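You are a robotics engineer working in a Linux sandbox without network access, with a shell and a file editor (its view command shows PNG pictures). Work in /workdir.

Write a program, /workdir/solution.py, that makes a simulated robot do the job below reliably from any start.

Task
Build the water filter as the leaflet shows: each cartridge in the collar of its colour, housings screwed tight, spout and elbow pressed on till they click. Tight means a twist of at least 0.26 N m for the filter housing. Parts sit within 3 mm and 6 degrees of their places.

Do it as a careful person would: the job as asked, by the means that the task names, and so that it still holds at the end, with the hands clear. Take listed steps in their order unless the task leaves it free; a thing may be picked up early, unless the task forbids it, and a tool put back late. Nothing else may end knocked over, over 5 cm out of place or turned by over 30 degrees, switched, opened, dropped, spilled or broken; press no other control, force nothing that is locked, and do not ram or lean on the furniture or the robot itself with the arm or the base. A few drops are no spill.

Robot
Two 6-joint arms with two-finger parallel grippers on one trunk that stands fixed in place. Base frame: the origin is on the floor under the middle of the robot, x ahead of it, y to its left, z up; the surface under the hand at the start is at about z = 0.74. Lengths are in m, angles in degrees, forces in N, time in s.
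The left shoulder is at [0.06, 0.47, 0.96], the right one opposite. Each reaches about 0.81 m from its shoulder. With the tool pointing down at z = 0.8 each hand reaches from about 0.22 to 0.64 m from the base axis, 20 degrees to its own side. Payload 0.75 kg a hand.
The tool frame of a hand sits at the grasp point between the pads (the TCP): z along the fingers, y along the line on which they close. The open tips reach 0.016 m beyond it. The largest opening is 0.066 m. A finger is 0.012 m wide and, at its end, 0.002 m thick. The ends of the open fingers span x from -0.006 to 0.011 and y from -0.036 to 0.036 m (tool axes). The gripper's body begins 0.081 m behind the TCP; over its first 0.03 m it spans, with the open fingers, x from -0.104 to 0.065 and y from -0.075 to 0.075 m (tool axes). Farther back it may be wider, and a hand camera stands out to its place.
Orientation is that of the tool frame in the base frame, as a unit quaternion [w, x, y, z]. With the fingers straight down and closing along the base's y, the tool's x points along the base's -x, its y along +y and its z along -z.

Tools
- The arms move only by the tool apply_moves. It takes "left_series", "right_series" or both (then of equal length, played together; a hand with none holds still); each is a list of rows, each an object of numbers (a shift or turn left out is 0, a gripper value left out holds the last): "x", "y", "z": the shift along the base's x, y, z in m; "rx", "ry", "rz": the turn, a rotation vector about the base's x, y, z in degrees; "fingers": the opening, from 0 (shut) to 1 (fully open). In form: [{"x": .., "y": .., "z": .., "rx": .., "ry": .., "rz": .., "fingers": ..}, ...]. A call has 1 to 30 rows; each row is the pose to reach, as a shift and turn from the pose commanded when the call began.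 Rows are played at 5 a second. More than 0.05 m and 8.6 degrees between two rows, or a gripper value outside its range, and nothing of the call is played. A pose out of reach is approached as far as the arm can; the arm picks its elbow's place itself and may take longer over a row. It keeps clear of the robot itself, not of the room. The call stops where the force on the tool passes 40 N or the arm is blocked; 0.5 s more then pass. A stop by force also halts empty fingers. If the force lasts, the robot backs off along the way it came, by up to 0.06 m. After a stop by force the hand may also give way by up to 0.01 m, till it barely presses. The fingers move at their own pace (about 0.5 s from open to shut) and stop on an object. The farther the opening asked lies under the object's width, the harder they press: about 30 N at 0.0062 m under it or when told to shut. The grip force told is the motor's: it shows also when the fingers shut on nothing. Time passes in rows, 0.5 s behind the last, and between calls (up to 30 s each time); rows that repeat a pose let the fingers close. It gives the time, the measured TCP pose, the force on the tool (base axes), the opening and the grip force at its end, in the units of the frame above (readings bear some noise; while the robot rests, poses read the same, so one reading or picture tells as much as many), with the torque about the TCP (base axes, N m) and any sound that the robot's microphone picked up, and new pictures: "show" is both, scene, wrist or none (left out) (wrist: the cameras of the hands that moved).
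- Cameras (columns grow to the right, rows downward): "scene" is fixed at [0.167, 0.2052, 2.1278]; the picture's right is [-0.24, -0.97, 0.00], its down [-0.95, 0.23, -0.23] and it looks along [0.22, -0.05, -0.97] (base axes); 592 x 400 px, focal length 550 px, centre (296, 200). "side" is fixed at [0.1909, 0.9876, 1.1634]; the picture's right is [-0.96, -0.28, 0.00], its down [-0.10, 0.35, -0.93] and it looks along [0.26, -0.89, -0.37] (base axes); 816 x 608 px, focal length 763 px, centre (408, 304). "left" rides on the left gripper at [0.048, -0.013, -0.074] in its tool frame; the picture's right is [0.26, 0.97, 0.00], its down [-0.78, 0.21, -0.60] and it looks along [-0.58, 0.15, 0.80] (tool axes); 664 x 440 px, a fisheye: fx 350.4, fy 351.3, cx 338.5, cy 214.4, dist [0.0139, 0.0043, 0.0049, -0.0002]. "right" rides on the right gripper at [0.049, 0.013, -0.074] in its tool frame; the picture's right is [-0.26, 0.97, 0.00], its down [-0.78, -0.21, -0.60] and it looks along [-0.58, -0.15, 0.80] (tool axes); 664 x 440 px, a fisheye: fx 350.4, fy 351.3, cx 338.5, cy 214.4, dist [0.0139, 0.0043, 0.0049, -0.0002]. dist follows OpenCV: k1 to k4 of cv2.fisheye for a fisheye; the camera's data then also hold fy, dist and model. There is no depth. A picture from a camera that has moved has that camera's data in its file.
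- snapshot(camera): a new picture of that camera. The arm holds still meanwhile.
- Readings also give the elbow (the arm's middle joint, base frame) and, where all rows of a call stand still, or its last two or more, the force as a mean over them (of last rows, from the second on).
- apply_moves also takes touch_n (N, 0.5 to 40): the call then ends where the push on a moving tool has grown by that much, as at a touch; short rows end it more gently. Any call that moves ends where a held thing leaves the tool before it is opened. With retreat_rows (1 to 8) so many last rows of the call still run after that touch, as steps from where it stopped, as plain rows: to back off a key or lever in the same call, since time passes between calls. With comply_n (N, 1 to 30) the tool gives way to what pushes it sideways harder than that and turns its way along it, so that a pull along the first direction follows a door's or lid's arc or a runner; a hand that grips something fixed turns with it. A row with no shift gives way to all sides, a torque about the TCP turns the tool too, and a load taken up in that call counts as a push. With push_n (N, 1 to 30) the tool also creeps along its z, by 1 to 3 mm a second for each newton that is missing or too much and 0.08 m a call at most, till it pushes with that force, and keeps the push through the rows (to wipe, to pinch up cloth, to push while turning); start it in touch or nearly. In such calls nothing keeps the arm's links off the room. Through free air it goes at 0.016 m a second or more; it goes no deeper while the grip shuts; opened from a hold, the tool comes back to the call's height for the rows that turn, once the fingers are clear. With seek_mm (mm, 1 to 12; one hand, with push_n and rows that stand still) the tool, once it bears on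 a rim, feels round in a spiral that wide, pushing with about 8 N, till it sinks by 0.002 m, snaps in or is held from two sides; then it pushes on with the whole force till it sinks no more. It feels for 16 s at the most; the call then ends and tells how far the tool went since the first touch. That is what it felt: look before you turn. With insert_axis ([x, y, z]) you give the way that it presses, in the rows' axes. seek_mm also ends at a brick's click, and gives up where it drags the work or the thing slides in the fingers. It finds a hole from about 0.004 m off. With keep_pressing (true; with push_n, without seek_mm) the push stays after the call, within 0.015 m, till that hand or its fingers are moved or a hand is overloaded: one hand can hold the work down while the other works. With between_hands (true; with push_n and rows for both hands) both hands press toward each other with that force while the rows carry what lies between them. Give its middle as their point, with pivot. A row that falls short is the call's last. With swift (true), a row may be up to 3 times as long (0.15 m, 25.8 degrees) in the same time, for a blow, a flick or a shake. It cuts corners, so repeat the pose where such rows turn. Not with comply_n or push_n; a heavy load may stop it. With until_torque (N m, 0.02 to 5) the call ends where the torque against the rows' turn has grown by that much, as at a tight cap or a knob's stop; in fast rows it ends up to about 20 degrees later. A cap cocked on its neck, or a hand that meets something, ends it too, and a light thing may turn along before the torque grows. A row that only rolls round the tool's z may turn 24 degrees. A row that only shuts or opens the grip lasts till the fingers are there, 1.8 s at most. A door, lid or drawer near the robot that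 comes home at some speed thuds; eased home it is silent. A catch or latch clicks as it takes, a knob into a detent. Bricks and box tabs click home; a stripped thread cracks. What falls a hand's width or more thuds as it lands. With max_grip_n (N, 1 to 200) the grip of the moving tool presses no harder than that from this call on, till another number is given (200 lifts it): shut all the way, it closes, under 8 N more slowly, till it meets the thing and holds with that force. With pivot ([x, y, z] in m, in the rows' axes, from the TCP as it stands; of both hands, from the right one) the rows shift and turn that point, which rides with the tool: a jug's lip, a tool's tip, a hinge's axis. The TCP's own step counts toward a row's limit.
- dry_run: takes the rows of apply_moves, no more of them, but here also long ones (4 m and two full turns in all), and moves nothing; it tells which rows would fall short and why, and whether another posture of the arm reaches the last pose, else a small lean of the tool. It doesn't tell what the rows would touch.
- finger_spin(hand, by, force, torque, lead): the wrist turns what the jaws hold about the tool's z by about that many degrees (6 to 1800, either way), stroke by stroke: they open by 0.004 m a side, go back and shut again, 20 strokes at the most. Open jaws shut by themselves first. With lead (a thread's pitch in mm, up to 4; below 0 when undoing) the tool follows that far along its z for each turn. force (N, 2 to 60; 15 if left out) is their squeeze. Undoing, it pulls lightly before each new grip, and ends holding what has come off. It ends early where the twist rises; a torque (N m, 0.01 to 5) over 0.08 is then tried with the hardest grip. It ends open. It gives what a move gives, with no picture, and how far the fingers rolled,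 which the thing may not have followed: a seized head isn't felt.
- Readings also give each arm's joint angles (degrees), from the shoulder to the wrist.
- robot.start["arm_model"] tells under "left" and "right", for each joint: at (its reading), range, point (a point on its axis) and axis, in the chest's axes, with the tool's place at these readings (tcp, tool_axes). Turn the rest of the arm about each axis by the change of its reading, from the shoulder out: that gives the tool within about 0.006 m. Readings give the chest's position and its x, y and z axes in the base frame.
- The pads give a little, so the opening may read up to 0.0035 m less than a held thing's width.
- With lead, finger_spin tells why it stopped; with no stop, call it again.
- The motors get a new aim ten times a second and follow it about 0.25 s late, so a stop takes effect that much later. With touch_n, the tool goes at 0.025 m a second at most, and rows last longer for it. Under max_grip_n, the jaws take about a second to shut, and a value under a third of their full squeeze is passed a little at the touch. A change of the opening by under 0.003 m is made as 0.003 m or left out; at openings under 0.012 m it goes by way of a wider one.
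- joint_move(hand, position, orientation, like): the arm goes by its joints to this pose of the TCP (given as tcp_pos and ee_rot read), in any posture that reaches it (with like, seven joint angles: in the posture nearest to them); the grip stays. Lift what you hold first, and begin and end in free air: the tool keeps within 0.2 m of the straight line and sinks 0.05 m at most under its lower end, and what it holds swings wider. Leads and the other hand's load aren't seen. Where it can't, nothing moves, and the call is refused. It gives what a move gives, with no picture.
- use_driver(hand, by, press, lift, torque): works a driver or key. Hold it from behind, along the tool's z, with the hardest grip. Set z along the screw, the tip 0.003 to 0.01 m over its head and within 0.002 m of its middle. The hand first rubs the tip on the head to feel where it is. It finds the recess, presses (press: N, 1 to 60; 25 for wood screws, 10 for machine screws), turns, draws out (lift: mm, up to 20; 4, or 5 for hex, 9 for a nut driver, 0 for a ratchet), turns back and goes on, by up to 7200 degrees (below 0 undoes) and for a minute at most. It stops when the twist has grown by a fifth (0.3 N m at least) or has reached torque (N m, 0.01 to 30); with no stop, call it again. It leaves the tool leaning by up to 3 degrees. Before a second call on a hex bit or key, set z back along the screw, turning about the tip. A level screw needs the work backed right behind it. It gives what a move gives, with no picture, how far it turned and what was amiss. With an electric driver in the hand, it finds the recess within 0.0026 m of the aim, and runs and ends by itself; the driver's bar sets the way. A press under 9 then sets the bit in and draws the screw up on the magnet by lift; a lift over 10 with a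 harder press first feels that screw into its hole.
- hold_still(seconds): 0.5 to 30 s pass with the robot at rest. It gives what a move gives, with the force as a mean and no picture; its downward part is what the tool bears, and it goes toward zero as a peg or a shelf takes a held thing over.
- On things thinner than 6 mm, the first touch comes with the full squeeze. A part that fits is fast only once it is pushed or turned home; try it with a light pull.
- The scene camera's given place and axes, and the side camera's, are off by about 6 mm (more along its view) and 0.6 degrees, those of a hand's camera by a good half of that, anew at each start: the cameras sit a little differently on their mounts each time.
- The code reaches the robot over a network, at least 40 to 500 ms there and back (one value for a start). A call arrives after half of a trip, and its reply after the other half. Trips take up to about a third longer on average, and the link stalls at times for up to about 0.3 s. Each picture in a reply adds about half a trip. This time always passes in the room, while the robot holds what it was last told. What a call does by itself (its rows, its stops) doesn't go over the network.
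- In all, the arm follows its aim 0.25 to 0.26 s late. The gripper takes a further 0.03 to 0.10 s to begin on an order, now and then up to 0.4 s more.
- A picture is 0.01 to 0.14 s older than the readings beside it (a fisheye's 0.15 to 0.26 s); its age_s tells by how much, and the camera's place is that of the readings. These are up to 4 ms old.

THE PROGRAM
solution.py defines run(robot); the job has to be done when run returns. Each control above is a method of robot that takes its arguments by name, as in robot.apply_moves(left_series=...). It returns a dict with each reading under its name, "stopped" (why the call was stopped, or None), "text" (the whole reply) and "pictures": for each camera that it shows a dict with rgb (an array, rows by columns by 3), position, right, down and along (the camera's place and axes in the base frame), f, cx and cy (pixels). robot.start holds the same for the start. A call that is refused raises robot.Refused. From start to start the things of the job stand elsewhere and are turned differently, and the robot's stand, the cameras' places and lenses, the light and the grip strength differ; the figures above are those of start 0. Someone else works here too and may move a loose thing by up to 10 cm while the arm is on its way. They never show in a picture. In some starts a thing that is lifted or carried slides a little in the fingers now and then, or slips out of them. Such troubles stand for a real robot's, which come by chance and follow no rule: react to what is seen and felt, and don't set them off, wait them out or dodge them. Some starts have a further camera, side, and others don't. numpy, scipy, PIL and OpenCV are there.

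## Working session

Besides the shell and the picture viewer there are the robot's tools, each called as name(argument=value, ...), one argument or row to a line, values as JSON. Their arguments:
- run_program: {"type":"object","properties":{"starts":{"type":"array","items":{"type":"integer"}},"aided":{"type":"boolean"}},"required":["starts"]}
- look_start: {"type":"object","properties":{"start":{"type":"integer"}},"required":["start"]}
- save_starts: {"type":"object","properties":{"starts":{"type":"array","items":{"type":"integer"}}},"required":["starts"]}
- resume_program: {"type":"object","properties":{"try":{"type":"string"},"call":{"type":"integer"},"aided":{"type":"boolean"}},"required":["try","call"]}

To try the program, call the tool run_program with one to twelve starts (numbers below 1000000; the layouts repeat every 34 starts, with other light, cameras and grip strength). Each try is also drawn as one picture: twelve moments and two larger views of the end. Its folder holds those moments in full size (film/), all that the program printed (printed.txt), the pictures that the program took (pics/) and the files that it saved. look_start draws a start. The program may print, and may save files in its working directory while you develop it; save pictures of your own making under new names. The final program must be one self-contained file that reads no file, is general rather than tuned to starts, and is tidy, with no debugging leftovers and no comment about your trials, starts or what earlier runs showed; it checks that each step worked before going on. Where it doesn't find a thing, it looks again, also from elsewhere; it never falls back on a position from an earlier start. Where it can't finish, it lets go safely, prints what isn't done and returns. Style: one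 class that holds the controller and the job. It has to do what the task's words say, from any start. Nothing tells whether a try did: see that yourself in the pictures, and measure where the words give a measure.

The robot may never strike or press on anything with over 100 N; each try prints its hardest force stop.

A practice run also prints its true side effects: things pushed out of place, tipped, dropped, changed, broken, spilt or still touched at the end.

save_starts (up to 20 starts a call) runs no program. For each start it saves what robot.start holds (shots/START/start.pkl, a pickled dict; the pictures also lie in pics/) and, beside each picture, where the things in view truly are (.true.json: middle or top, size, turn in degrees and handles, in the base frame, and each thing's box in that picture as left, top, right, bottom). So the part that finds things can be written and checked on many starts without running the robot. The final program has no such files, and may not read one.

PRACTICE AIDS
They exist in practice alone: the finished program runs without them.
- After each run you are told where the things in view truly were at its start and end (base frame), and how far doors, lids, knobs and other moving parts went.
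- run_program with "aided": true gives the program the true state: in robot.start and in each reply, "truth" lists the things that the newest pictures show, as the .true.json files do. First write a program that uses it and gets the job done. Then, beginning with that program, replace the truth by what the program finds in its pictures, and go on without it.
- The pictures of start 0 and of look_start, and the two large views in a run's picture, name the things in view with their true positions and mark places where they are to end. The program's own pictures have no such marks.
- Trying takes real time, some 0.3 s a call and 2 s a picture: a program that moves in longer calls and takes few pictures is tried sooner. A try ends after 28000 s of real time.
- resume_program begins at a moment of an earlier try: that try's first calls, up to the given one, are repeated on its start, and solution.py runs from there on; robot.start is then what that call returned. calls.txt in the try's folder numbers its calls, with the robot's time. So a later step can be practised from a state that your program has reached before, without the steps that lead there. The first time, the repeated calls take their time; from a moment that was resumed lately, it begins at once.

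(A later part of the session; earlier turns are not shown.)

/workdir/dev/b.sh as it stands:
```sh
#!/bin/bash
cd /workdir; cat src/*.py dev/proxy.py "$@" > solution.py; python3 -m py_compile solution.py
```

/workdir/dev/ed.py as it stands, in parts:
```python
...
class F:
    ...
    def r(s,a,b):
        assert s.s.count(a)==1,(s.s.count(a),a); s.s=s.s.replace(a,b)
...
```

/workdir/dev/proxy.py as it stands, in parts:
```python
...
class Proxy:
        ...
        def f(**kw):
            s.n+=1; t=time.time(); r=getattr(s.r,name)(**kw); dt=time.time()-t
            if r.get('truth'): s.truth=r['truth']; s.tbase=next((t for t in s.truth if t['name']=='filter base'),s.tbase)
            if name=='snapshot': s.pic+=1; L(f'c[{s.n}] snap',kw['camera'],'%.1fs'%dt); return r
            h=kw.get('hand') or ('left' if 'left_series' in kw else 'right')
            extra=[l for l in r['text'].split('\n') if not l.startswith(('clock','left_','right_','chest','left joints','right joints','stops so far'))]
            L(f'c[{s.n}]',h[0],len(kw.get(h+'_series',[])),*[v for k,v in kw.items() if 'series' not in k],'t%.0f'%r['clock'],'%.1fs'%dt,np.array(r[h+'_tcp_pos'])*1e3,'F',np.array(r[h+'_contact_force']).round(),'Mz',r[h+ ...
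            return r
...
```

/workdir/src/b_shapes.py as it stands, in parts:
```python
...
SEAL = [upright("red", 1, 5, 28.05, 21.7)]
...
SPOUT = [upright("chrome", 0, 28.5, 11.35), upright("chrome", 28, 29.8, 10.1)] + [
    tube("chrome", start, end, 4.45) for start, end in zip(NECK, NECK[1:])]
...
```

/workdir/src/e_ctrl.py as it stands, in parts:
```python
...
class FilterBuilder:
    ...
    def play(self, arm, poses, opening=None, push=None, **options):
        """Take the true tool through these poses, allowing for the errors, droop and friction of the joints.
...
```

```bash
cd /workdir && head -c 28000 src/e_ctrl.py
```

```text
# ---------------------------------------------------------------- controller and job

class FilterBuilder:
    """Drives the two arms and builds the water filter with them."""

    def __init__(self, robot):
        self.robot = robot
        self.arms = [SimpleNamespace(hand=hand, errors=np.zeros(15), table_colour=None,
                                     sights=[], tips=[], load=None, hold=None) for hand in SIDES]
        self.clicked = False
        self.note(robot.start)
        for arm in self.arms:
            arm.mount = inv(arm.pose) @ camera_pose(robot.start["pictures"][arm.hand])
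            arm.aim = arm.read - droop(arm.read)
        self.active = self.arms[0]
        self.steps = leaflet()
        self.parts = sum(self.steps, [])
        self.base = self.scene = self.scene_pose = self.danger = self.bounds = None
        self.views, self.failed = [], []

    # ------------------------------------------------------------ moving

    def note(self, reply):
        for arm in self.arms:
            axes = Rotation.from_quat(np.roll(reply[arm.hand + "_ee_rot"], -1)).as_matrix()
            self.note_pose(arm, frame(reply[arm.hand + "_tcp_pos"], axes))
            arm.opening, arm.twist = reply[arm.hand + "_grip_width"], reply[arm.hand + "_moment"][2]
        for sound in re.findall("snap|click|pop", str(reply.get("heard"))):
            self.clicked = sound != "pop"
        return reply

    def note_pose(self, arm, pose):
        arm.read = backward(arm, moved(pose, arm.errors[6:9]))
        arm.pose = forward(arm, arm.read + arm.errors[:6])

    def send(self, arm, rows, **options):
        return self.note(self.robot.apply_moves(**{arm.hand + "_series": rows}, **options))

    def drive(self, arm, aims, opening=None, **options):
        """Command these joint angles in turn; tells whether all was played."""
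        commands = [forward(arm, arm.aim)]
        for last, aim in zip([arm.aim] + aims, aims):
            for step in np.linspace(last, aim, int(abs(aim - last).max() / (10 * DEG)) + 2)[1:]:
                commands += line(commands[-1], forward(arm, step), 0.049, 8.5 * DEG)
        fingers = {} if opening is None else {"fingers": min(opening / WIDEST, 1.0)}
        for first in range(0, len(commands) - 1, 30):
            origin, *batch = commands[first:first + 31]
            ways = [gap(origin, pose) / [1, 1, 1, DEG, DEG, DEG] for pose in batch]
            reply = self.send(arm, [dict(zip(ROW_KEYS, way.tolist()), **fingers) for way in ways], **options)
            if reply["stopped"] or "out of reach" in reply["text"]:
                arm.aim = arm.read - droop(arm.read) / 2
                return False
        arm.aim = aims[-1]
        return True

    def play(self, arm, poses, opening=None, push=None, **options):
        """Take the true tool through these poses, allowing for the errors, droop and friction of the joints.

        A push is given, in newtons downward, wherever the tool may be held back.
        """
        joints, aims = arm.read, []
        lead = np.clip(arm.aim + droop(joints) - joints, -friction(joints), friction(joints))
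        for wanted in np.array(follow(arm, joints, poses)) - arm.errors[:6]:
            turning = abs(wanted - joints) > 0.08 * DEG
            lead = np.where(turning, friction(wanted) * np.sign(wanted - joints), lead)
            joints = np.where(turning, wanted, joints)
            aims.append(wanted + lead - droop(wanted) - (push or 0) * give(arm, wanted))
        played = self.drive(arm, aims + aims[-1:], opening, **options)
        if played and push is None:
            arm.aim = arm.aim + 0.5 * (arm.read - wanted)
        return played

    def go(self, arm, goal, onward, within):
        """Creep up to a pose with every joint turning the way that leads on in this direction.

        What counts is the foot of the held part, if there is one: it has to come within so many millimetres.
        """
        joints, foot = backward(arm, goal), inv(arm.hold) if arm.load else frame(PAD)
        senses = np.where(backward(arm, moved(goal, 0.01 * onward)) - joints < -1e-3, -DEG, DEG)
        limits = UNITS * [within, within, 1.2, 0.8, 0.8, 1.5]
        effects = np.array([gap(goal @ foot, forward(arm, joints + step) @ foot) / limits for step in np.diag(senses)])
        for count in range(12):
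            if count % 4:
                steps = nnls(np.vstack([effects.T, np.eye(6)]), np.append(miss, np.zeros(6)))[0]
                self.drive(arm, [arm.aim + senses * steps.clip(max=0.5)])
            else:
                path = backward(arm, np.array(line(arm.pose, goal, 0.02) + [goal]))
                path -= np.linspace(1, 0.3, len(path))[:, None] * RUN_UP * senses
                if not self.play(arm, [forward(arm, step) for step in path]):
                    raise RuntimeError(f"the {arm.hand} hand was held up")
            miss = gap(arm.pose @ foot, goal @ foot) / limits
            if norm(miss) < 1 + 0.05 * count:
                break

    def fly(self, arm, goal, opening=None):
        """Go up, across above everything on the table, and down to the goal."""
        points = np.vstack([finger_points(WIDEST), HAND_BODY])
        if arm.load:
            points = np.vstack([points, apply(inv(arm.hold), skin(arm.load.shape))])
        tops = [apply(pose, skin(shape))[:, 2].max() for shape, pose in self.things(arm.load)]
        floor = max(tops + [TABLE + 0.12]) + 0.025

        def clear(pose):
            return raised(arm, pose, floor - (points @ pose[2, :3]).min())

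        def climb(pose):
            steps = [raised(arm, pose, z) for z in np.arange(pose[2, 3], clear(pose)[2, 3], 0.035)]
            return follow(arm, backward(arm, pose), steps + [clear(pose)])

        rise, fall = climb(arm.pose), climb(goal)
        count = int(max(abs(fall[-1] - rise[-1]) / DEG / [3.5, 4, 6, 7, 7, 7])) + 2
        across = [clear(forward(arm, joints)) for joints in np.linspace(rise[-1], fall[-1], count)[1:-1]]
        rise, fall = ([forward(arm, joints) for joints in path] for path in (rise[1:], fall[::-1]))
        return self.play(arm, rise + across + fall, opening)

    def park(self, arm):
        yaw = SIDES[arm.hand] * 50 * DEG
        spot = frame(shoulder(arm) + 0.3 * level(yaw) + 0.12 * Z, pointing(yaw, 0))
        if not any(norm(gap(arm.pose, spot)[:3]) < 0.04 or self.fly(arm, spot) for _ in range(3)):
            raise RuntimeError(f"the {arm.hand} arm can't be parked")

    def travel(self, arm, goal, opening=None):
        """Bring a hand to a pose, with the other one out of its way."""
        self.active = arm
        self.park(self.arms[arm is self.arms[0]])
        for _ in range(2):
            arrived = self.fly(arm, goal, opening)
            self.check_load(arm)
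            if arrived:
                return
        raise RuntimeError(f"the {arm.hand} arm was stopped on its way")

    def set_fingers(self, arm, opening, squeeze=200):
        self.send(arm, [{"fingers": min(opening / WIDEST, 1.0)}], max_grip_n=squeeze)

    def check_load(self, arm):
        """Notice a part that has slipped out; it and all that it may have hit have to be looked at again."""
        part = arm.load
        if part and arm.opening < max(part.widths[0] - 0.004, 0.002):
            part.pose, part.lost, part.mounted, arm.load = arm.pose @ inv(arm.hold), True, False, None
            housed = [other.slot for other in self.parts if other.shape is HOUSING and other.done]
            for other in self.parts:
                exposed = not other.mounted or other.slot not in housed and not other.fitting
                high = min(part.middle[2] / 0.03, (apply(other.pose, other.middle)[2] - TABLE) / 0.04) > 1
                if exposed and high and norm(gap(part.pose, other.pose)[:2]) < 0.16:
                    other.lost, other.done = True, False
            raise RuntimeError(f"the {part.name} isn't in the fingers")

    # ------------------------------------------------------------ looking

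    def things(self, but=None):
        """Shape and pose of everything whose place is known."""
        known = [(part.shape, part.pose) for part in self.parts if not part.lost and part is not but]
        return known if self.base is None else known + [(BASE + SLAB, self.base)]

    def screens(self, views, point, but):
        """The things that may hide from these views what is near a point."""
        rays = np.vstack([np.linspace(view.pose[:3, 3], point, 20) for view in views])
        return [(shape, pose) for shape, pose in self.things(but) if distance(shape, pose, rays).min() < 0.06]

    def look(self, arm):
        """A view from a hand's camera, with the fingers left out."""
        picture = self.robot.snapshot(camera=arm.hand)["pictures"][arm.hand]
        self.note_pose(arm, camera_pose(picture) @ inv(arm.mount))
        view = make_view(picture, arm.pose @ camera_mount(arm), arm.table_colour)
        arm.table_colour = view.table_colour
        for side, piece in itertools.product((1, -1), FINGER_PIECES):
            cover(view, apply(arm.pose, (piece + Y * arm.opening / 2) * [1, side, 1]))
        return view

    def viewpoint(self, arm, target, away, roll=0, aside=0, least_tilt=10):
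        """A pose from which the hand's camera sees the target clear of the fingers."""
        yaw = heading(target - shoulder(arm)) + aside * DEG
        for extra, tilt in itertools.product((0, 0.05, 0.1, 0.2, 0.3), range(least_tilt, 70, 5)):
            axes = pointing(yaw, tilt * DEG) @ rot(roll * DEG * Z)
            eye = target - (away + extra) * axes @ unit(arm.mount[:3, 2] + 0.7 * Z)
            pose = frame(eye - axes @ arm.mount[:3, 3], axes)
            if reaches(arm, pose) and apply(pose, [PAD, *HAND_BODY])[:, 2].min() > TABLE + 0.17:
                return pose
        raise RuntimeError(f"the {arm.hand} camera can't be brought to bear")

    def inspect(self, target, away=0.27, *posture):
        """A close view of a place, from the nearer hand."""
        arm = min(self.arms, key=lambda arm: norm(target - shoulder(arm)) - 0.12 * (arm is self.active))
        self.travel(arm, self.viewpoint(arm, target, away, *posture), WIDEST)
        self.views.append(self.look(arm))
        return self.views[-1]

    def look_down(self, part):
        """A view from above, from which the way that a fitting points can be told."""
        return self.inspect(apply(part.pose, part.middle).clip(max=TABLE + 0.1), 0.2 + part.middle[2] / 2, 150, 0, 15)

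    def overview(self):
        """The overhead view with both arms parked, and with all known things left out."""
        if self.scene is None:
            for arm in self.arms:
                self.park(arm)
            self.scene = self.robot.snapshot(camera="scene")["pictures"]["scene"]
        view = make_view(self.scene, camera_pose(self.scene) if self.scene_pose is None else self.scene_pose)
        for shape, pose in self.things():
            for piece in shape:
                cover(view, apply(pose, skin([piece], spacing=1)))
        return view

    def find_base(self):
        """Find the base, and learn from it the errors of the arms and of the overhead camera."""
        overview = self.overview()
        for target in (None, BENCH + 0.15 * Y, BENCH - 0.25 * Y):
            view = overview if target is None else self.inspect(target, 0.4)
            (_, self.base), = search(view, BASE + SLAB, turns(120), BENCH, BENCH_REACH, margin=0.004, step=0.0025)
            if self.calibrate():
                rests = frame(axes=self.base[:3, :3]) @ spins(np.arange(-2, 2.1, 0.5) * DEG)
                (_, seen), = search(overview, BASE + SLAB, rests, self.base[:3, 3], 0.04, margin=0.004)
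                self.scene_pose = moved(overview.pose, gap(seen, self.base)[:3])
                return
        raise RuntimeError("the base can't be found")

    def calibrate(self):
        """Look at the base with each arm in several postures; tells whether both saw enough of it."""
        for arm in self.arms:
            arm.sights = []
        for arm in self.arms[::-1]:
            for roll, aside, tilt in ((-75, 25, 25), (-70, -30, 35), (0, 0, 5), (70, 30, 30), (75, -20, 15)):
                self.travel(arm, self.viewpoint(arm, self.base[:3, 3], 0.27, roll, aside, tilt))
                view = self.look(arm)
                rests = frame(axes=self.base[:3, :3]) @ spins(np.arange(-9, 10, 3) * DEG)
                (_, pose), = search(view, BASE, rests, self.base[:3, 3], 0.06)
                pose, support = fit([view], BASE, pose, [30, 30, 30, 10, 10, 10], spans=(12, 8, 4, 2.5))
                if support > 0.6:
                    arm.sights.append((arm.read, inv(pose) @ view.pose, view))
                    if len(arm.tips) < 3:
                        arm.tips.append(find_fingers(view.picture, arm.mount, arm.opening, arm.table_colour))
                    self.solve_errors()
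        self.views = [view for arm in self.arms for _, _, view in arm.sights]
        return all(len(arm.sights) >= 3 for arm in self.arms)

    def solve_errors(self):
        """Fit the errors of both arms and the place of the base to all sightings."""
        first = self.base

        def misfit(state):
            self.base, terms = moved(first, [*state[30:32] * 0.01, 0], state[32] * DEG * Z), [state]
            for arm, errors in zip(self.arms, state[:30].reshape(2, 15) * ERROR_SPREAD):
                arm.errors = errors
                arm.pose, mount = forward(arm, arm.read + errors[:6]), camera_mount(arm)
                for read, eye, view in arm.sights:
                    view.pose = forward(arm, read + errors[:6]) @ mount
                    terms.append(gap(view.pose, self.base @ eye) / UNITS / np.repeat([0.6, 0.15], 3))
                if arm.tips:
                    terms += [apply(mount, np.median(arm.tips, 0)) / (0.4 * MM)] * 4
            return np.concatenate(terms)

        start = np.concatenate([arm.errors / ERROR_SPREAD for arm in self.arms] + [np.zeros(3)])
        misfit(least_squares(misfit, start, loss="soft_l1", ftol=1e-5).x)

    def match(self, views, part, pose, spread):
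        """Fit a part to some views; the spread is that of its place, its height, its tilt and its yaw."""
        middle = apply(pose, part.middle)
        return fit(views, part.shape, pose, np.repeat(spread, [2, 1, 2, 1]), self.screens(views, middle, part),
                   frame(middle))

    def recognise(self, view, part, rests, centre, reach, strictness=1.0):
        """Search a view for a part near a place on the table, and note its pose if it is there."""
        least_score, least_support = strictness * np.array((0.4, 0.5) if part.shape is SPOUT else (0.15, 0.7))
        for score, start in search(view, part.shape, rests, centre, reach, 2, part.margin):
            pose, support = self.match([view], part, start, (3, 1.5, 0.5, 5))
            if support < 0.7 and part.middle[2] < 0.01:
                pose, support = max((pose, support), self.match([view], part, start, (4, 6, 12, 0)),
                                    key=lambda entry: entry[1] + 0.15 * (entry[0] is pose))
            points = apply(pose, skin(part.shape))
            overlap = max((distance(*thing, points) < 0.002).mean() for thing in self.things(part))
            if score > least_score and support > least_support and overlap < 0.6:
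                part.pose, part.lost = pose, False
                return True
        return False

    def confirm(self, view, part):
        """Correct the pose of a loose part from a close view."""
        part.lost, spot = True, below(part, part.pose)
        if part.shape is SPOUT:
            part.pose, support = self.match([view], part, part.pose, (3, 1.2, 1.2, 2))
            part.lost = support < 0.55
        else:
            self.recognise(view, part, [moved(part.pose, -spot)], spot, 0.012, 0.8)
        if part.lost:
            raise RuntimeError(f"the {part.name} isn't where it was")

    def leads(self, part):
        """Views in which to look for a part, each with a place and how far round it to look."""
        if part.pose is not None:
            yield self.views[-1], below(part, part.pose), 0.11
        found = search(self.overview(), part.shape, part.rests, BENCH, BENCH_REACH, 3, part.margin + MM, 0.0025)
        for _, pose in found:
            points, spot = apply(pose, skin(part.shape)), below(part, pose)
            near = sorted(self.views, key=lambda view: norm(view.pose[:3, 3] - spot))
            near = [view for view in near if norm(view.pose[:3, 3] - spot) < 0.38
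                    and sample(view.open, project(view, points)).mean() > 0.95]
            for view in near[:2] or [self.inspect(spot)]:
                yield view, spot, 0.02
        for _, pose in found:
            yield self.inspect(below(part, pose), 0.3, 60), below(part, pose), 0.04
        for spot in grid(BENCH, (0.1, 0.4), 0.19).reshape(-1, 3):
            yield self.inspect(spot, 0.32), spot, 0.11

    def find(self, part):
        """Look for a part where it was last, where the overhead view suggests, and then all over the bench."""
        if part.pose is not None:
            part.rests, self.scene, self.views = part.any_rests, None, []
            middle = apply(part.pose, part.middle).clip(max=TABLE + 0.1)
            if self.in_place(self.look_down(part) if part.fitting else self.inspect(middle), part):
                return
        for view, centre, reach in self.leads(part):
            if self.recognise(view, part, part.rests, centre, reach):
                centre = below(part, part.pose)
                if part.shape is SPOUT:
                    views = [view] + [self.inspect(centre, 0.25, side * 85, side * 10, 15) for side in (1, -1)]
                    part.pose, support = self.match(views, part, part.pose, (5, 4, 7, 3))
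                    part.lost = support < 0.5
                if part.shape is ELBOW:
                    part.lost = not self.recognise(self.look_down(part), part, part.rests, centre, 0.02)
                if not part.lost:
                    return
        raise RuntimeError(f"a {part.name} can't be found")

    def survey(self):
        """Find all parts, and map the room taken by other things: what no camera sees bare table through."""
        for step in (0, 2, 3, 1, 4):
            for part in self.steps[step][::-1]:
                self.find(part)
        places = [part.pose[:2, 3] for part in self.parts if part.shape is not SPOUT]
        self.bounds = np.min(places, 0) - 0.025, np.max(places, 0) + 0.025
        view = self.overview()
        taken = sample(view.open * (1 - likeness(view, "table")), project(view, ROOM)) > 0.5
        for view in self.views:
            taken &= sample(view.open * likeness(view, "table"), project(view, ROOM)) < 0.99
        chance = taken * (ROOM[..., 0] > self.bounds[0][0] + 0.01) * np.exp((TABLE - ROOM[..., 2]) / 0.07)
        self.danger = np.pad(0.6 * maximum_filter(chance, 3) + 0.4 * maximum_filter(chance, 5), 1)

    def check_base(self, view):
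        """Bring the base's pose, and that of all on it, into line with a view."""
        housed = [other.slot for other in self.parts if other.shape is HOUSING and other.mounted]
        built = BASE + [piece for other in self.parts
                        if other.done and not other.fitting and (other.shape is HOUSING or other.slot not in housed)
                        for piece in placed(other.shape, frame([other.slot, 0, other.seat]))]
        screens = [(other.shape, other.pose) for other in self.parts
                   if not other.done and distance(SLAB, self.base, other.pose[:3, 3]) < 0.15]
        pose = frame([*self.base[:2, 3], TABLE], rot(heading(self.base[:3, 0]) * Z))
        pose, support = fit([view], built, pose, [1.5, 1.5, 1, 0.2, 0.2, 0.4], screens)
        if support < 0.5 and sample(view.open, project(view, apply(pose, skin(BASE)))).mean() > 0.3:
            (score, pose), = search(view, BASE, turns(90), np.append(self.base[:2, 3], TABLE), 0.11)
            pose, support = fit([view], built, pose, [4, 4, 1, 0.2, 0.2, 3], screens)
            support *= score > 0.3 and support > 0.65
        if support < 0.5:
            return
        for other in self.parts:
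            if other.mounted:
                other.pose = pose @ inv(self.base) @ other.pose
        self.base = pose

    def check_hold(self, arm):
        """See how a part lies in the fingers, in which it may have slid down, and where the base is."""
        view, part = self.look(arm), arm.load
        spread = [1.2, 0.4, 1, 0.7, 5, 0.7] if part.shape is SPOUT else [2, 1, 2] + [part.slack] * 3
        best = 0.4
        for slid in (0, 0.005, 0.01)[:1 if part.fitting else 3]:
            pose, support = fit([view], part.shape, moved(arm.pose @ inv(arm.hold), -slid * Z), spread,
                                about=arm.pose @ frame(PAD), spans=(16, 8, 4, 2.5))
            if support > best:
                part.pose, best = pose, support + 0.15
            if best > 0.85:
                break
        if best > 0.4:
            arm.hold = inv(part.pose) @ arm.pose
        part.pose = arm.pose @ inv(arm.hold)
        self.check_base(view)

    def on_seat(self, part):
        """A part's pose in the frame of its seat."""
        return inv(self.base @ frame([part.slot, 0, part.seat])) @ part.pose

    def in_place(self, view, part):
        """Tell from a view whether a part stands in its place, though it may not be down yet."""
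        self.check_base(view)
        seat = self.base @ frame([part.slot, 0, part.seat])
        start = seat @ spins([heading(self.on_seat(part)[:3, 0])])[0]
        starts = [start, moved(start, 0.005 * Z)][:1 + (part.release > part.seat + 0.002)]
        spread = np.repeat((0.8, 1, 2, 10) if part.fitting else (2, 2, part.slack, 0), [2, 1, 2, 1])
        if part.shape is SPOUT:
            starts = start @ spins(DEG * np.array([0, 30, -30, 60, -60, 90, -90, 120, 150]))
        elif part.shape is ELBOW:
            starts = [search(view, ELBOW, turns(120), seat[:3, 3], MM / 2, step=MM)[0][1]]
        elif part.middle[2] > 0.03:
            starts += [moved(starts[-1], 0.003 * way, 6 * DEG * np.cross(Z, way)) for way in TURNS[::3, :3, 0]]
        about = frame(apply(seat, part.middle * (not part.fitting)))
        screens = self.screens([view], apply(seat, part.middle), part)
        best, part.lost = 0.6 if part.shape is SPOUT else 0.45, True
        for number, start in enumerate(starts if norm(self.on_seat(part)[:2, 3]) < 0.03 else ()):
            pose, support = fit([view], part.shape, start, spread, screens, about)
            if support > best + 0.2 * (start[2, 2] < 0.998):
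                part.pose, part.lost, best = pose, False, support
            if best > 0.8 and number:
                break
        *aside, up = self.on_seat(part)[:3, 3] - min(part.release - part.seat, 0.005) * Z
        play = 0.009 if part.shape is SEAL else 0.004
        part.mounted = not part.lost and norm(aside) < play and up < play
        return part.mounted

    def check_mounted(self, arm, part):
        if not self.in_place(self.look_down(part) if part.fitting else self.look(arm), part):
            raise RuntimeError(f"the {part.name} isn't in its place")

    # ------------------------------------------------------------ planning

    def crowding(self, points, things, least, plenty):
        """For each set of points, how badly it comes near anything; infinite if nearer than the least room."""
        cells = np.round((points - ROOM[0, 0, 0]) / 0.01).astype(int)[..., [2, 0, 1]] + 1
        cells = np.clip(cells, 0, np.subtract(self.danger.shape, 1))
        cost = 8 * self.danger[tuple(np.moveaxis(cells, -1, 0))].max(-1)
        for shape, pose in things:
            corners = apply(pose, skin(shape))
            near = ((points > corners.min(0) - plenty) & (points < corners.max(0) + plenty)).all(-1)
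            room = np.full(near.shape, plenty)
            room[near] = distance(shape, pose, points[near])
            cost += np.where(room.min(-1) < least, np.inf, 3 * ramp(room.min(-1), plenty, least) ** 2)
        return cost

    def costs(self, part, poses, grips, rise=0.02, later=False):
        """How awkward it is to hold a part in these poses, by arm, hold and pose; infinite where it can't be.

        "later" asks how it will be once the housings stand on the base.
        """
        things = self.things(part) + [(HOUSING, self.base @ frame([x, 0, 0.032])) for x in COLLARS.values() if later]
        tools = (poses @ grips[:, None]).reshape(-1, 4, 4)
        fingers = finger_points(part.opening)
        tips, headroom = ((tools[:, 2, :3] @ points.T).min(1) + tools[:, 2, 3] - TABLE for points in (fingers, HAND_BODY))
        table = np.full((2, len(tools)), np.inf)
        for arm, row in zip(self.arms, table):
            able = (headroom > 0.008) & (tips > -0.0035)
            for stops in (tools, tools @ BACKED, frame(rise * Z) @ tools):
                able[able] = able.any() and reaches(arm, stops[able])
            if able.any():
                joints = backward(arm, tools[able])
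                body = apply_each(tools[able], np.vstack([HAND_BODY, apply(BACKED, HAND_BODY[::2])]))
                body = np.hstack([body, forearm_points(arm, tools[able])])
                front = np.where(body[..., 2] < TRUNK_TOP, body[..., 0], 1).min(1) - TRUNK_FRONT
                row[able] = (np.where(front < 0, np.inf, ramp(front, 0.02, 0))
                             + sum(norm((tools[able] - pose).reshape(-1, 16)) < 0.15 for pose in self.failed)
                             + self.crowding(apply_each(tools[able], fingers), things, 0.001, 0.009)
                             + ramp(tips[able], 0, -0.003)
                             + self.crowding(body, things, 0.005, 0.025) + ramp(headroom[able], 0.02, 0.008)
                             + 3 * (1 + tools[able, 2, 2]) + joints ** 2 @ [0, 0, 0, 0.2, 0, 0.04])
        return table.reshape(2, len(grips), len(poses))

    def pick_costs(self, part, later=False):
        return self.costs(part, part.pose @ part.turns, part.holds, later=later)

    def goals(self, part):
        """The poses in the base's frame in which a part may be let go."""
        return frame([part.slot, 0, part.release]) @ (spins(STUB_YAWS) if part.fitting else TURNS)

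    def goal_costs(self, part, grips):
        costs = self.costs(part, self.base @ self.goals(part), grips, part.entry - part.release + 0.015)
        if part.fitting:        # best held by its socket, and set on the right way round at once
            costs += 0.5 * abs(STUB_YAWS) + (STUB_YAWS != 0) + 400 * (apply_each(grips, PAD[None])[..., 2] - 0.02)
        if part.shape is SPOUT:     # and with the camera above, where it sees socket and stub in one line
            costs += 4 * (grips[:, 2, :1] < 0)
        return costs

    def free_spot(self, part, grips, here, there):
        """The best pose to lay a part down in: its cost, the pose, and the cost of each arm and hold for it.

        "here" and "there" give, by arm and hold, the cost of taking it now and of mounting it afterwards.
        """
        toppled = part.lying[::3] if part.pose[2, 2] < 0.5 else []
        rests = np.array(part.lying[::6] if part.shape is SPOUT else [*TURNS[::2], *toppled])
        best = np.inf, None, None
        for spot in grid(BENCH, BENCH_REACH, 0.04).reshape(-1, 3):
            points = apply_each(frame(spot) @ rests, skin(part.shape))
            inside = ((points[..., :2] > self.bounds[0]) & (points[..., :2] < self.bounds[1])).all((1, 2))
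            if not inside.any() or distance(part.shape, part.pose, spot) < 0.04:
                continue
            crowding = np.where(inside, self.crowding(points, self.things(part), 0.01, 0.04), np.inf)
            if crowding.min() + here.min() + there.min() >= best[0]:
                continue
            poses, crowding = frame(spot) @ rests[
```

```bash
cd /workdir && tail -c +28001 src/e_ctrl.py | head -c 29000
```

```text
crowding < np.inf], crowding[crowding < np.inf]
            laid = self.costs(part, poses, part.holds, later=part.shape is not SEAL)
            first = here[..., None] + (laid if grips is part.holds else self.costs(part, poses, grips))
            second = (there[..., None] + laid).min((0, 1)).clip(max=50)
            if not part.fitting:        # standing, a round part can be gripped from any side
                second[poses[:, 2, 2] > 0.5] = second[poses[:, 2, 2] > 0.5].min(initial=50)
            total = crowding + first.min((0, 1)) + second
            if total.min() < best[0]:
                best = total.min(), poses[total.argmin()], first[..., total.argmin()]
        return best

    def choose(self, parts):
        """Share the places out among equal parts in the easiest way; gives the part to begin with."""
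        if len(parts) == 1 or parts[0].fitting:
            return parts[0]
        picks = np.array([self.pick_costs(part).min(2) for part in parts])
        goals = np.array([self.goal_costs(part, part.holds).min(2) for part in parts])
        table = picks[:, None] + goals + [[0.7 * (arm is not self.active)] for arm in self.arms]
        table = np.minimum(table.min((2, 3)), picks.min((1, 2))[:, None].clip(max=50) + goals.min((1, 2)) + RELAY)
        rows = columns = np.arange(len(parts))
        if parts[0].name == parts[1].name:
            rows, columns = linear_sum_assignment(table.clip(max=99))
            for part, slot in zip(parts, [parts[column].slot for column in columns]):
                part.slot = slot
        return parts[table[rows, columns].argmin()]

    def best_stroke(self, part, angle):
        """The arm and hold that turn a mounted part farthest toward an angle, and how far that is."""
        angles = np.linspace(0, angle, int(abs(angle) / (15 * DEG)) + 2)
        poses, grips = part.pose @ spins(angles), turning_holds(part)
        costs = self.costs(part, poses, grips)
        if abs(angle) < LAST_SWIVEL:        # a fitting is pressed on by a hold on its axis, the lower the better
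            costs += abs(apply_each(grips, PAD[None])) @ [1000, 1000, 25]
        for arm, table in zip(self.arms, costs):
            joints = backward(arm, (poses @ grips[:, None]).reshape(-1, 4, 4)).reshape(*table.shape, 6)
            table[:, 1:][abs(np.diff(joints, axis=1)).max(2) > 40 * DEG] = np.inf
        costs = np.maximum.accumulate(costs, 2)[..., 1:] + 1.2 * np.ceil(angle / angles[1:])
        if costs.min() == np.inf:
            raise RuntimeError(f"no hand can turn the {part.name}")
        side, grip, last = np.unravel_index(costs.argmin(), costs.shape)
        return self.arms[side], grips[grip], (last + 1) / (len(angles) - 1)

    # ------------------------------------------------------------ handling

    def take(self, arm, part, hold):
        """Look at a part from close by and grip it."""
        planned = part.pose @ hold
        self.failed.append(planned)
        self.travel(arm, planned @ BACKED, WIDEST if part.fitting else part.opening)
        if part.mounted:
            self.check_base(self.look(arm))
        else:
            self.confirm(self.look(arm), part)
        tool = part.pose @ hold
        ground = min(TABLE, apply(part.pose, skin(part.shape))[:, 2].min() - MM * (part.shape is SEAL))
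        tool = moved(tool, max(ground - apply(tool, finger_points(part.opening))[:, 2].min(), 0) * Z)
        if norm(gap(planned, tool) / UNITS) > 12:
            raise RuntimeError(f"the {part.name} has shifted")
        if part.fitting:
            self.set_fingers(arm, part.opening)
        self.go(arm, tool, tool[:3, 2], 1 if part.mounted else 1.6 if part.opening < 0.061 else 2.2)
        self.set_fingers(arm, 0, part.squeeze)
        held = inv(part.pose) @ arm.pose
        arm.load, arm.hold = part, held @ frame(apply(inv(held) @ hold, PAD)[1] * Y)
        if not part.widths[0] < arm.opening < part.widths[1]:
            self.let_go(arm)
            part.lost = True
            raise RuntimeError(f"the fingers didn't close on the {part.name}")
        self.failed.pop()

    def let_go(self, arm, sway=False):
        """Open the fingers and back away; a sway frees a part on a peg that clings to one of them."""
        part, pose = arm.load, arm.pose
        part.pose, arm.load = pose @ inv(arm.hold), None
        self.set_fingers(arm, WIDEST if sway else part.opening)
        swaying = [pose @ frame(0.006 * side * Y) for side in (1, 1, 0, -1, -1, 0) if sway]
        self.play(arm, swaying + line(pose, pose @ BACKED, 0.015))

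    def pick(self, part, picks, totals):
        side, grip = np.unravel_index(totals.argmin(), totals.shape)
        part.pose = part.pose @ part.turns[picks[side, grip].argmin()]
        self.take(self.arms[side], part, part.holds[grip])
        return self.arms[side]

    def lay_down(self, arm, pose):
        part = arm.load
        self.travel(arm, moved(pose, 0.02 * Z) @ arm.hold)
        self.check_hold(arm)
        self.play(arm, line(arm.pose, moved(pose, 0.008 * Z) @ arm.hold, 0.008))
        self.play(arm, line(arm.pose, moved(pose, -MM * Z) @ arm.hold, 0.003), push=0)
        self.let_go(arm)
        part.pose, part.early_moves, part.lost = pose, 0, part.shape is SPOUT

    def fetch(self, part, aside=False):
        """Take a part up to mount it; or else, or if it is only to be put aside, lay it down in a better place."""
        picks = self.pick_costs(part)
        here, there = picks.min(2), self.goal_costs(part, part.holds).min(2)
        direct = np.inf if aside else (here + there).min()
        if not direct < here.min() + there.min() + RELAY:
            cost, pose, totals = self.free_spot(part, part.holds, here, there.clip(max=50))
            if cost + RELAY < direct:
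                return self.lay_down(self.pick(part, picks, totals), pose)
        if direct == np.inf:
            raise RuntimeError(f"no hand can get at the {part.name}")
        return self.pick(part, picks, here + there)

    def blocker(self, part):
        """The loose part that lies on this one, or without which this one could be gripped."""
        above = np.vstack([apply(part.pose, skin(part.shape)) + z * Z for z in (0.006, 0.012, 0.02, 0.03)])
        loose = [(distance(other.shape, other.pose, above).min(), other) for other in self.parts
                 if other is not part and not other.mounted]
        cost = min(self.pick_costs(part).min(), 99)
        for room, other in sorted(loose, key=lambda entry: entry[0])[:4]:
            other.lost = True
            blocks = room < 0.003 or cost > 8 and self.pick_costs(part).min() < cost - 4
            other.lost = False
            if blocks and self.pick_costs(other).min() < np.inf:
                return other
        return None

    def in_the_way(self, part):
        """A part to be put aside before this one is mounted: one that blocks it, or that the filter will block."""
        for other in self.parts:
            if other.early_moves and not part.early_moves and not other.mounted and part.shape is not SEAL:
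                first = self.blocker(other) or other
                if self.pick_costs(first).min() < np.inf:
                    other.early_moves -= 1
                    return first
        return self.blocker(part)

    def lower(self, arm, goal, step):
        """Lower the held part, feeling round for the way in if it is held up; tells whether it got down."""
        for push in () if arm.load.fitting else (0, 2):
            self.play(arm, line(arm.pose, goal, step), push=push)
            self.check_load(arm)
            if gap(goal, arm.pose)[2] < 0.003:
                return True
        self.drive(arm, [arm.aim] * 3, push_n=6, seek_mm=4, insert_axis=[0, 0, -1])
        self.check_load(arm)
        return gap(goal, arm.pose)[2] < 0.003

    def insert(self, arm):
        """Lower the held part into its place and let go of it there, unless it has yet to be pressed on."""
        part, side = arm.load, arm is self.arms[1]
        goal = None

        def tool(height):
            return moved(self.base @ goal, (height - part.release) * Z) @ arm.hold

        for _ in range(5):
            if goal is None or norm(gap(arm.pose, tool(part.entry))[:2]) > 0.02:
                costs = self.goal_costs(part, arm.hold[None])[int(side), 0]
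                if costs.min() == np.inf:
                    break
                goal = self.goals(part)[costs.argmin()]
                self.travel(arm, tool(part.entry + 0.015))
            else:
                self.play(arm, line(arm.pose, moved(arm.pose, gap(arm.pose, tool(part.entry + 0.015))[2] * Z), 0.01))
            self.check_load(arm)
            self.check_hold(arm)
            if norm(gap(arm.pose, tool(part.entry))[:2]) > 0.02:
                continue
            if part.shape is SEAL:
                self.go(arm, tool(part.release), -Z, 0.6)
                return self.let_go(arm)
            self.go(arm, tool(part.entry + 0.004), -Z, 0.8)
            if not self.lower(arm, tool(part.entry - 0.008), 0.003):
                continue
            if part.fitting:
                return self.settle_hold(arm)
            if part.shape is HOUSING:
                self.go(arm, tool(part.release + 0.005), -Z, 1)
            if self.lower(arm, tool(part.release), 0.005):
                return self.let_go(arm, sway=part.release == part.seat)
        raise RuntimeError(f"the {part.name} didn't go in")

    def settle_hold(self, arm):
        """A fitting that has gone onto its stub is centred by it, and will be set upright in the fingers."""
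        self.check_hold(arm)
        part = arm.load
        off = self.on_seat(part)
        pad = apply(arm.hold, PAD) + apply(inv(off), off[:3, 3] * [2, 2, 1])
        axes = (rot(swing(part.pose[:3, 2], Z) / 2) @ part.pose[:3, :3]).T @ arm.pose[:3, :3]
        arm.hold = frame(pad - axes @ PAD, axes)

    def bed(self, part):
        """Stroke a seal that hangs on its collar's rim down into the collar with the fingertips."""
        for _ in range(4):
            off = self.on_seat(part)
            rim = apply(off, 0.025 * TURNS[:, :3, 1])
            if rim[:, 2].max() < 0.0045:
                return
            inward = 0.06 * rim[rim[:, 2].argmax()] * [-1, -1, 0]
            seat = self.base @ frame([part.slot, 0, part.seat + 0.004] + inward, rot(heading(off[:3, 0]) * Z))
            grips = (TURNS[:, None] @ part.holds).reshape(-1, 4, 4)
            grips = grips[grips[:, :3, 3] @ TURNS[rim[:, 2].argmax(), :3, 1] > 0.023]
            costs = self.costs(part, moved(seat, 0.012 * Z)[None], grips)
            side, grip, _ = np.unravel_index(costs.argmin(), costs.shape)
            arm, last = self.arms[side], seat @ grips[grip]
            over = moved(last, rim[:, 2].max() * Z)
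            first = moved(over, self.base[:3, :3] @ (off[:3, 3] * [1, 1, 0] - inward))
            self.travel(arm, first @ BACKED, 0)
            self.go(arm, moved(first, 0.005 * Z), -Z, 1)
            self.play(arm, [first] + line(first, over, MM) + line(over, last, 0.002), push=0)
            self.play(arm, line(arm.pose, last @ BACKED, 0.015))
            self.set_fingers(arm, WIDEST)
            self.check_mounted(arm, part)
        raise RuntimeError("the seal doesn't lie flat")

    def screw(self, part):
        """Turn a housing stroke by stroke until the twist shows that it is tight."""
        arm, hold, share = self.best_stroke(part, -STROKE)
        self.take(arm, part, hold)
        collar = self.base @ frame([part.slot, 0, 0])
        collar = frame([*collar[:2, 3], part.pose[2, 3]], rot(heading(part.pose[:3, 0]) * Z))
        turned, angle, twists = 0.0, 0.0, None

        def tools(start, end, step, lift=0.0):
            angles = np.linspace(start, end, int(abs(end - start) / step) + 2)[1:]
            return [collar @ frame((lift - min((turned + a) / (2 * np.pi), 2) * PITCH) * Z, rot(-a * Z)) @ hold
                    for a in angles]

        while not twists or (twists[-1] < 0.7 and min(([0] * 4 + twists)[-4:]) < 0.5):
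            if turned > 1500 * DEG:
                self.let_go(arm)
                raise RuntimeError("the housing doesn't get tight")
            if angle > share * STROKE - 2 * DEG:
                self.set_fingers(arm, WIDEST)
                self.play(arm, tools(angle, angle, 1, 0.025) + tools(angle, 0, 8 * DEG, 0.025))
                turned, angle = turned + angle, 0.0
                self.go(arm, tools(0, 0, 1)[0], -Z, 1)
                self.set_fingers(arm, 0)
                self.check_load(arm)
            if twists is not None and (len(twists) < 6 or twists[-1] > 0.4):
                self.play(arm, tools(angle, angle + 2.5 * DEG, 1), push=4)
                angle, twists = angle + 2.5 * DEG, twists + [arm.twist]
            else:
                early = turned + angle < 670 * DEG
                end = min(share * STROKE, 680 * DEG - turned if early else np.inf)
                free = self.play(arm, tools(angle, end, (8 if early else 3) * DEG), push=4, until_torque=0.35)
                reached = -heading((inv(collar) @ arm.pose @ inv(hold))[:3, 0])
                angle, twists = (end, None) if free else (wrap(reached - STROKE / 2) + STROKE / 2, [])
        self.let_go(arm)
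        self.check_mounted(arm, part)
        if self.on_seat(part)[2, 3] > 0.004:
            raise RuntimeError("the housing is tight but not down")

    def press(self, part):
        """Swivel a fitting on its stub until it is seen to point the right way, then press it on until it clicks."""
        self.clicked, arm = False, self.active
        for _ in range(9):
            yaw = wrap(heading(self.on_seat(part)[:3, 0]) - np.pi / 2) + np.pi / 2
            if self.clicked and abs(yaw) < 4.5 * DEG:
                return
            share = 0
            if not arm.load:
                arm, hold, share = self.best_stroke(part, -yaw)
                self.take(arm, part, hold)
            angles = np.linspace(yaw, yaw * (1 - share), int(abs(yaw * share) / (7 * DEG)) + 2)
            poses = self.base @ frame([part.slot, 0, part.release]) @ spins(angles) @ arm.hold
            self.play(arm, list(frame(0.002 * Z) @ poses), push=0)
            self.check_load(arm)
            if share == 1 and abs(yaw) < LAST_SWIVEL:
                for force in range(4, 33, 4):
                    self.play(arm, [poses[-1]], push=force)
                    if self.clicked:
                        break
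                self.play(arm, [poses[-1]], push=3)
            self.let_go(arm)
            self.check_mounted(arm, part)
        raise RuntimeError(f"the {part.name} doesn't click home")

    # ------------------------------------------------------------ the job

    def advance(self, parts):
        """Make one move toward having these parts mounted."""
        for part in self.parts:
            if part.lost:
                self.find(part)
        part = next((part for part in parts if part.mounted), None) or self.choose(parts)
        if not part.mounted:
            other = self.in_the_way(part)
            arm = self.fetch(other or part, aside=bool(other))
            if not arm:
                return
            self.insert(arm)
            if not part.fitting:
                self.check_mounted(arm, part)
        if part.shape is SEAL:
            self.bed(part)
        if part.shape is HOUSING:
            self.screw(part)
        if part.fitting:
            self.press(part)
        part.done = True

    def empty_hands(self):
        """Lay down on a free spot whatever is still held."""
        for arm in self.arms:
            part = arm.load
            if part and not part.mounted:
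                here = np.array([[0 if other is arm else np.inf] for other in self.arms])
                there = self.goal_costs(part, part.holds).min(2).clip(max=50)
                _, pose, _ = self.free_spot(part, arm.hold[None], here, there)
                self.lay_down(arm, part.pose if pose is None else pose)
            elif part:
                self.let_go(arm)

    def build(self):
        self.find_base()
        self.survey()
        self.assemble()

    def assemble(self):
        for part in sum(self.steps[1:], []):
            if self.pick_costs(part, later=True).min() > np.clip(self.pick_costs(part).min() + 3, 5, 50):
                part.early_moves = 3
        troubles = []
        for _ in range(70):
            waiting = [[part for part in step if not part.done] for step in self.steps]
            if not any(waiting):
                return
            try:
                self.empty_hands()
                self.advance(next(filter(None, waiting)))
            except (RuntimeError, self.robot.Refused) as trouble:
                troubles.append(str(trouble))
                if troubles.count(troubles[-1]) > 7:
                    raise
                print(f"Trying again: {trouble}.")
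        raise RuntimeError("too many tries")

    def run(self):
        for stage in (self.build, self.empty_hands, lambda: [self.park(arm) for arm in self.arms]):
            try:
                stage()
            except (RuntimeError, self.robot.Refused) as trouble:
                print(f"Stopped: {trouble}.")
        missing = [part.name for part in self.parts if not part.done]
        print("Not mounted: " + ", ".join(missing) if missing else "The water filter is built.")


def run(robot):
    FilterBuilder(robot).run()
```

```bash
cd /workdir && tail -c +57001 src/e_ctrl.py
```

```text
(no output)
```

```bash
cd /workdir/dev && cat ed.py s.sh r.sh d.sh && python3 - <<'E'
from ed import F
with F('e') as f:
    f.r("self.play(arm, [poses[-1]], push=3)","self.play(arm, [arm.pose], push=3)")
    f.r("play = 0.009 if part.shape is SEAL else 0.004","play = 0.009 if part.shape is SEAL else 0.006 if part.shape is SPOUT else 0.004")
E
cd .. && dev/b.sh
```

```text
import re
class F:
    def __init__(s,n):
        import glob; s.p=glob.glob(f'/workdir/src/{n}_*.py')[0] if '/' not in n else '/workdir/'+n; s.s=open(s.p).read()
    def __enter__(s): return s
    def __exit__(s,e,*a):
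        if e is None: open(s.p,'w').write(s.s)
    def r(s,a,b):
        assert s.s.count(a)==1,(s.s.count(a),a); s.s=s.s.replace(a,b)
    def fn(s,name,new):
        m=re.search(r'^( *)def %s\('%name,s.s,re.M); ind=m.group(1)
        e=re.compile(r'\n+(?= {0,%d}\S)'%len(ind)).search(s.s,m.end()); end=e.start() if e else len(s.s.rstrip('\n'))
        new=new.strip('\n')
        s.s=s.s[:m.start()]+new+s.s[end:] if new else s.s[:m.start()].rstrip('\n')+s.s[end:]
#!/bin/bash
# summary of a run number
cd /workdir; date; for d in runs/$1*; do echo "== $d"; grep -E "^(${2:-TAKE|MOUNT|!!!|LAY|END})|\*\*" $d/log.txt | sed -E 's/ B \[.*//; s/ slot [-0-9.]+//; s/^(TAKE.*z[0-9]+).*/\1/; s/centring //; s/ cartridge//' | cut -c1-${3:-170}; done
#!/bin/bash
cd /workdir; date; for d in $(ls -d runs/* | tail -${1:-1}); do echo == $d; grep -E '^(R |HOLD|!!!|F [0-9]+ spout)|\*\*' $d/log.txt | sed -E 's/ B \[.*//; s/ t[0-9]+ [0-9.]+s//' | cut -c1-${2:-400}; done
#!/bin/bash
# descents: d.sh run from to
awk "/^c\[$2\]/,/^c\[$3\]/" /workdir/runs/$1/log.txt | grep -E "^(c\[[0-9]+\] [lr]|go|HOLD)" | sed -E 's/ t[0-9]+ [0-9.]+s//; s/ Mz [^ ]+ w[^ ]+//; s/ B \[.*//; s/HOLD [a-z]+ /H /' | awk '/^go/{printf "%s | ",last; p=1; next} /^H/{print ""; printf "%s\n   ",$0; p=0; next} {last=$0; if(p) {sub(/^c\[[0-9]+\] . /,""); printf "%s | ",$0}} END{print ""}'
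```

run_program(
  starts=[12,13,14],
  aided=true,
)

```text
start 12: the program ran to its end; ended at 1213 s after 641 calls; force stops 0; side effects: none; picture: runs/041_start12/film.png
truly, at the start (base frame, m): filter base middle [0.409, 0.021, 0.763], turned -85.0 degrees; housing seal middle [0.331, 0.269, 0.743], turned -169.0 degrees; sediment cartridge middle [0.544, 0.165, 0.795], turned 49.0 degrees; centring ring middle [0.276, -0.053, 0.746], turned -94.0 degrees; housing seal middle [0.296, 0.131, 0.743], turned -105.0 degrees; carbon cartridge middle [0.563, 0.089, 0.795], turned -104.0 degrees; centring ring middle [0.264, -0.151, 0.746], turned -50.0 degrees; housing seal middle [0.287, 0.026, 0.743], turned -156.0 degrees; resin cartridge middle [0.497, 0.247, 0.795], turned -8.0 degrees; centring ring middle [0.309, -0.27, 0.746], turned -86.0 degrees; filter housing middle [0.577, -0.018, 0.798], turned -93.0 degrees; filter housing middle [0.553, -0.146, 0.798], turned -60.0 degrees; filter housing middle [0.555, -0.293, 0.798], turned -141.0 degrees; inlet elbow middle [0.56, 0.361, 0.755], turned -85.0 degrees; swivel spout middle [0.403, -0.264, 0.752], turned 99.0 degrees; spout holder middle [0.398, -0.218, 0.751], turned -90.0 degrees
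truly, at the end (base frame, m): filter base middle [0.407, 0.019, 0.763], turned -85.0 degrees; housing seal middle [0.415, -0.063, 0.769], turned 44.0 degrees; sediment cartridge middle [0.4, 0.101, 0.821], turned 84.0 degrees; centring ring middle [0.401, 0.101, 0.872], turned 14.0 degrees; housing seal middle [0.4, 0.101, 0.769], turned -129.0 degrees; carbon cartridge middle [0.408, 0.019, 0.821], turned -175.0 degrees; centring ring middle [0.415, -0.063, 0.872], turned 81.0 degrees; housing seal middle [0.408, 0.019, 0.769], turned 137.0 degrees; resin cartridge middle [0.415, -0.063, 0.821], turned -4.0 degrees; centring ring middle [0.409, 0.019, 0.872], turned -39.0 degrees; filter housing middle [0.4, 0.101, 0.83], turned -81.0 degrees; filter housing middle [0.407, 0.019, 0.83], turned -79.0 degrees; filter housing middle [0.415, -0.063, 0.83], turned 3.0 degrees; inlet elbow middle [0.402, 0.162, 0.785], turned -87.0 degrees; swivel spout middle [0.395, -0.126, 0.848], turned -85.0 degrees; grinder motor middle [0.457, 0.65, 0.814], turned -90.0 degrees
The water filter is built.

start 13: the program ran to its end; ended at 933 s after 406 calls; force stops 0; side effects: none; picture: runs/041_start13/film.png
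truly, at the start (base frame, m): filter base middle [0.453, 0.11, 0.763], turned -90.0 degrees; housing seal middle [0.47, 0.438, 0.743], turned 9.0 degrees; sediment cartridge middle [0.584, 0.248, 0.795], turned 44.0 degrees; centring ring middle [0.331, 0.047, 0.746], turned 82.0 degrees; housing seal middle [0.304, 0.267, 0.743], turned -2.0 degrees; carbon cartridge middle [0.309, 0.363, 0.795], turned -90.0 degrees; centring ring middle [0.322, -0.057, 0.746], turned -17.0 degrees; housing seal middle [0.349, 0.159, 0.743], turned 155.0 degrees; resin cartridge middle [0.505, 0.346, 0.795], turned -79.0 degrees; centring ring middle [0.305, -0.162, 0.746], turned -28.0 degrees; filter housing middle [0.581, 0.149, 0.798], turned 154.0 degrees; filter housing middle [0.574, -0.001, 0.798], turned -109.0 degrees; filter housing middle [0.476, -0.212, 0.798], turned -36.0 degrees; inlet elbow middle [0.629, 0.426, 0.755], turned -85.0 degrees; swivel spout middle [0.612, -0.153, 0.749], turned -178.0 degrees; spout holder middle [0.448, -0.118, 0.751], turned -90.0 degrees
truly, at the end (base frame, m): filter base middle [0.439, 0.088, 0.763], turned -93.0 degrees; housing seal middle [0.443, 0.169, 0.769], turned -89.0 degrees; sediment cartridge middle [0.444, 0.17, 0.821], turned 42.0 degrees; centring ring middle [0.444, 0.17, 0.872], turned -161.0 degrees; housing seal middle [0.44, 0.088, 0.769], turned -113.0 degrees; carbon cartridge middle [0.439, 0.088, 0.821], turned -26.0 degrees; centring ring middle [0.439, 0.087, 0.872], turned 41.0 degrees; housing seal middle [0.434, 0.005, 0.769], turned 123.0 degrees; resin cartridge middle [0.435, 0.005, 0.821], turned -94.0 degrees; centring ring middle [0.435, 0.005, 0.872], turned 95.0 degrees; filter housing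 middle [0.581, 0.149, 0.798], turned 154.0 degrees; filter housing middle [0.435, 0.006, 0.83], turned -152.0 degrees; filter housing middle [0.476, -0.212, 0.798], turned -36.0 degrees; inlet elbow middle [0.629, 0.426, 0.755], turned -85.0 degrees; swivel spout middle [0.612, -0.153, 0.749], turned -178.0 degrees; grind ring middle [0.593, 0.55, 0.76], turned -90.0 degrees
Trying again: the black cartridge isn't where it was.
Trying again: the housing isn't in its place.
Trying again: the housing isn't in the fingers.
Trying again: a orange cartridge can't be found.

start 14: the program ran to its end; ended at 1212 s after 604 calls; force stops 0; side effects: none; picture: runs/041_start14/film.png
truly, at the start (base frame, m): filter base middle [0.403, 0.06, 0.763], turned -90.0 degrees; housing seal middle [0.377, 0.28, 0.743], turned -179.0 degrees; sediment cartridge middle [0.49, 0.168, 0.795], turned 79.0 degrees; centring ring middle [0.293, 0.016, 0.746], turned -80.0 degrees; housing seal middle [0.288, 0.177, 0.743], turned -84.0 degrees; carbon cartridge middle [0.597, 0.373, 0.795], turned 116.0 degrees; centring ring middle [0.302, -0.053, 0.746], turned 91.0 degrees; housing seal middle [0.255, -0.14, 0.743], turned -31.0 degrees; resin cartridge middle [0.387, 0.355, 0.795], turned -109.0 degrees; centring ring middle [0.514, 0.1, 0.746], turned -10.0 degrees; filter housing middle [0.518, -0.081, 0.798], turned -120.0 degrees; filter housing middle [0.512, -0.173, 0.798], turned -98.0 degrees; filter housing middle [0.42, -0.261, 0.798], turned 94.0 degrees; inlet elbow middle [0.465, 0.35, 0.755], turned -115.0 degrees; swivel spout middle [0.325, -0.212, 0.749], turned 129.0 degrees; spout holder middle [0.398, -0.168, 0.751], turned -90.0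 degrees
truly, at the end (base frame, m): filter base middle [0.403, 0.061, 0.763], turned -90.0 degrees; housing seal middle [0.403, 0.143, 0.769], turned 167.0 degrees; sediment cartridge middle [0.403, 0.142, 0.821], turned 66.0 degrees; centring ring middle [0.404, -0.02, 0.872], turned -126.0 degrees; housing seal middle [0.403, 0.061, 0.769], turned -132.0 degrees; carbon cartridge middle [0.404, 0.06, 0.821], turned 27.0 degrees; centring ring middle [0.404, 0.06, 0.872], turned 77.0 degrees; housing seal middle [0.404, -0.022, 0.769], turned 87.0 degrees; resin cartridge middle [0.404, -0.021, 0.821], turned 72.0 degrees; centring ring middle [0.404, 0.142, 0.872], turned -54.0 degrees; filter housing middle [0.404, -0.021, 0.83], turned -173.0 degrees; filter housing middle [0.403, 0.143, 0.83], turned 73.0 degrees; filter housing middle [0.403, 0.061, 0.83], turned 67.0 degrees; inlet elbow middle [0.41, 0.203, 0.785], turned -91.0 degrees; swivel spout middle [0.379, -0.083, 0.848], turned -88.0 degrees; swivel lug middle [0.273, 0.651, 0.746], turned -90.0 degrees
Trying again: the centring ring isn't where it was.
The water filter is built.
```

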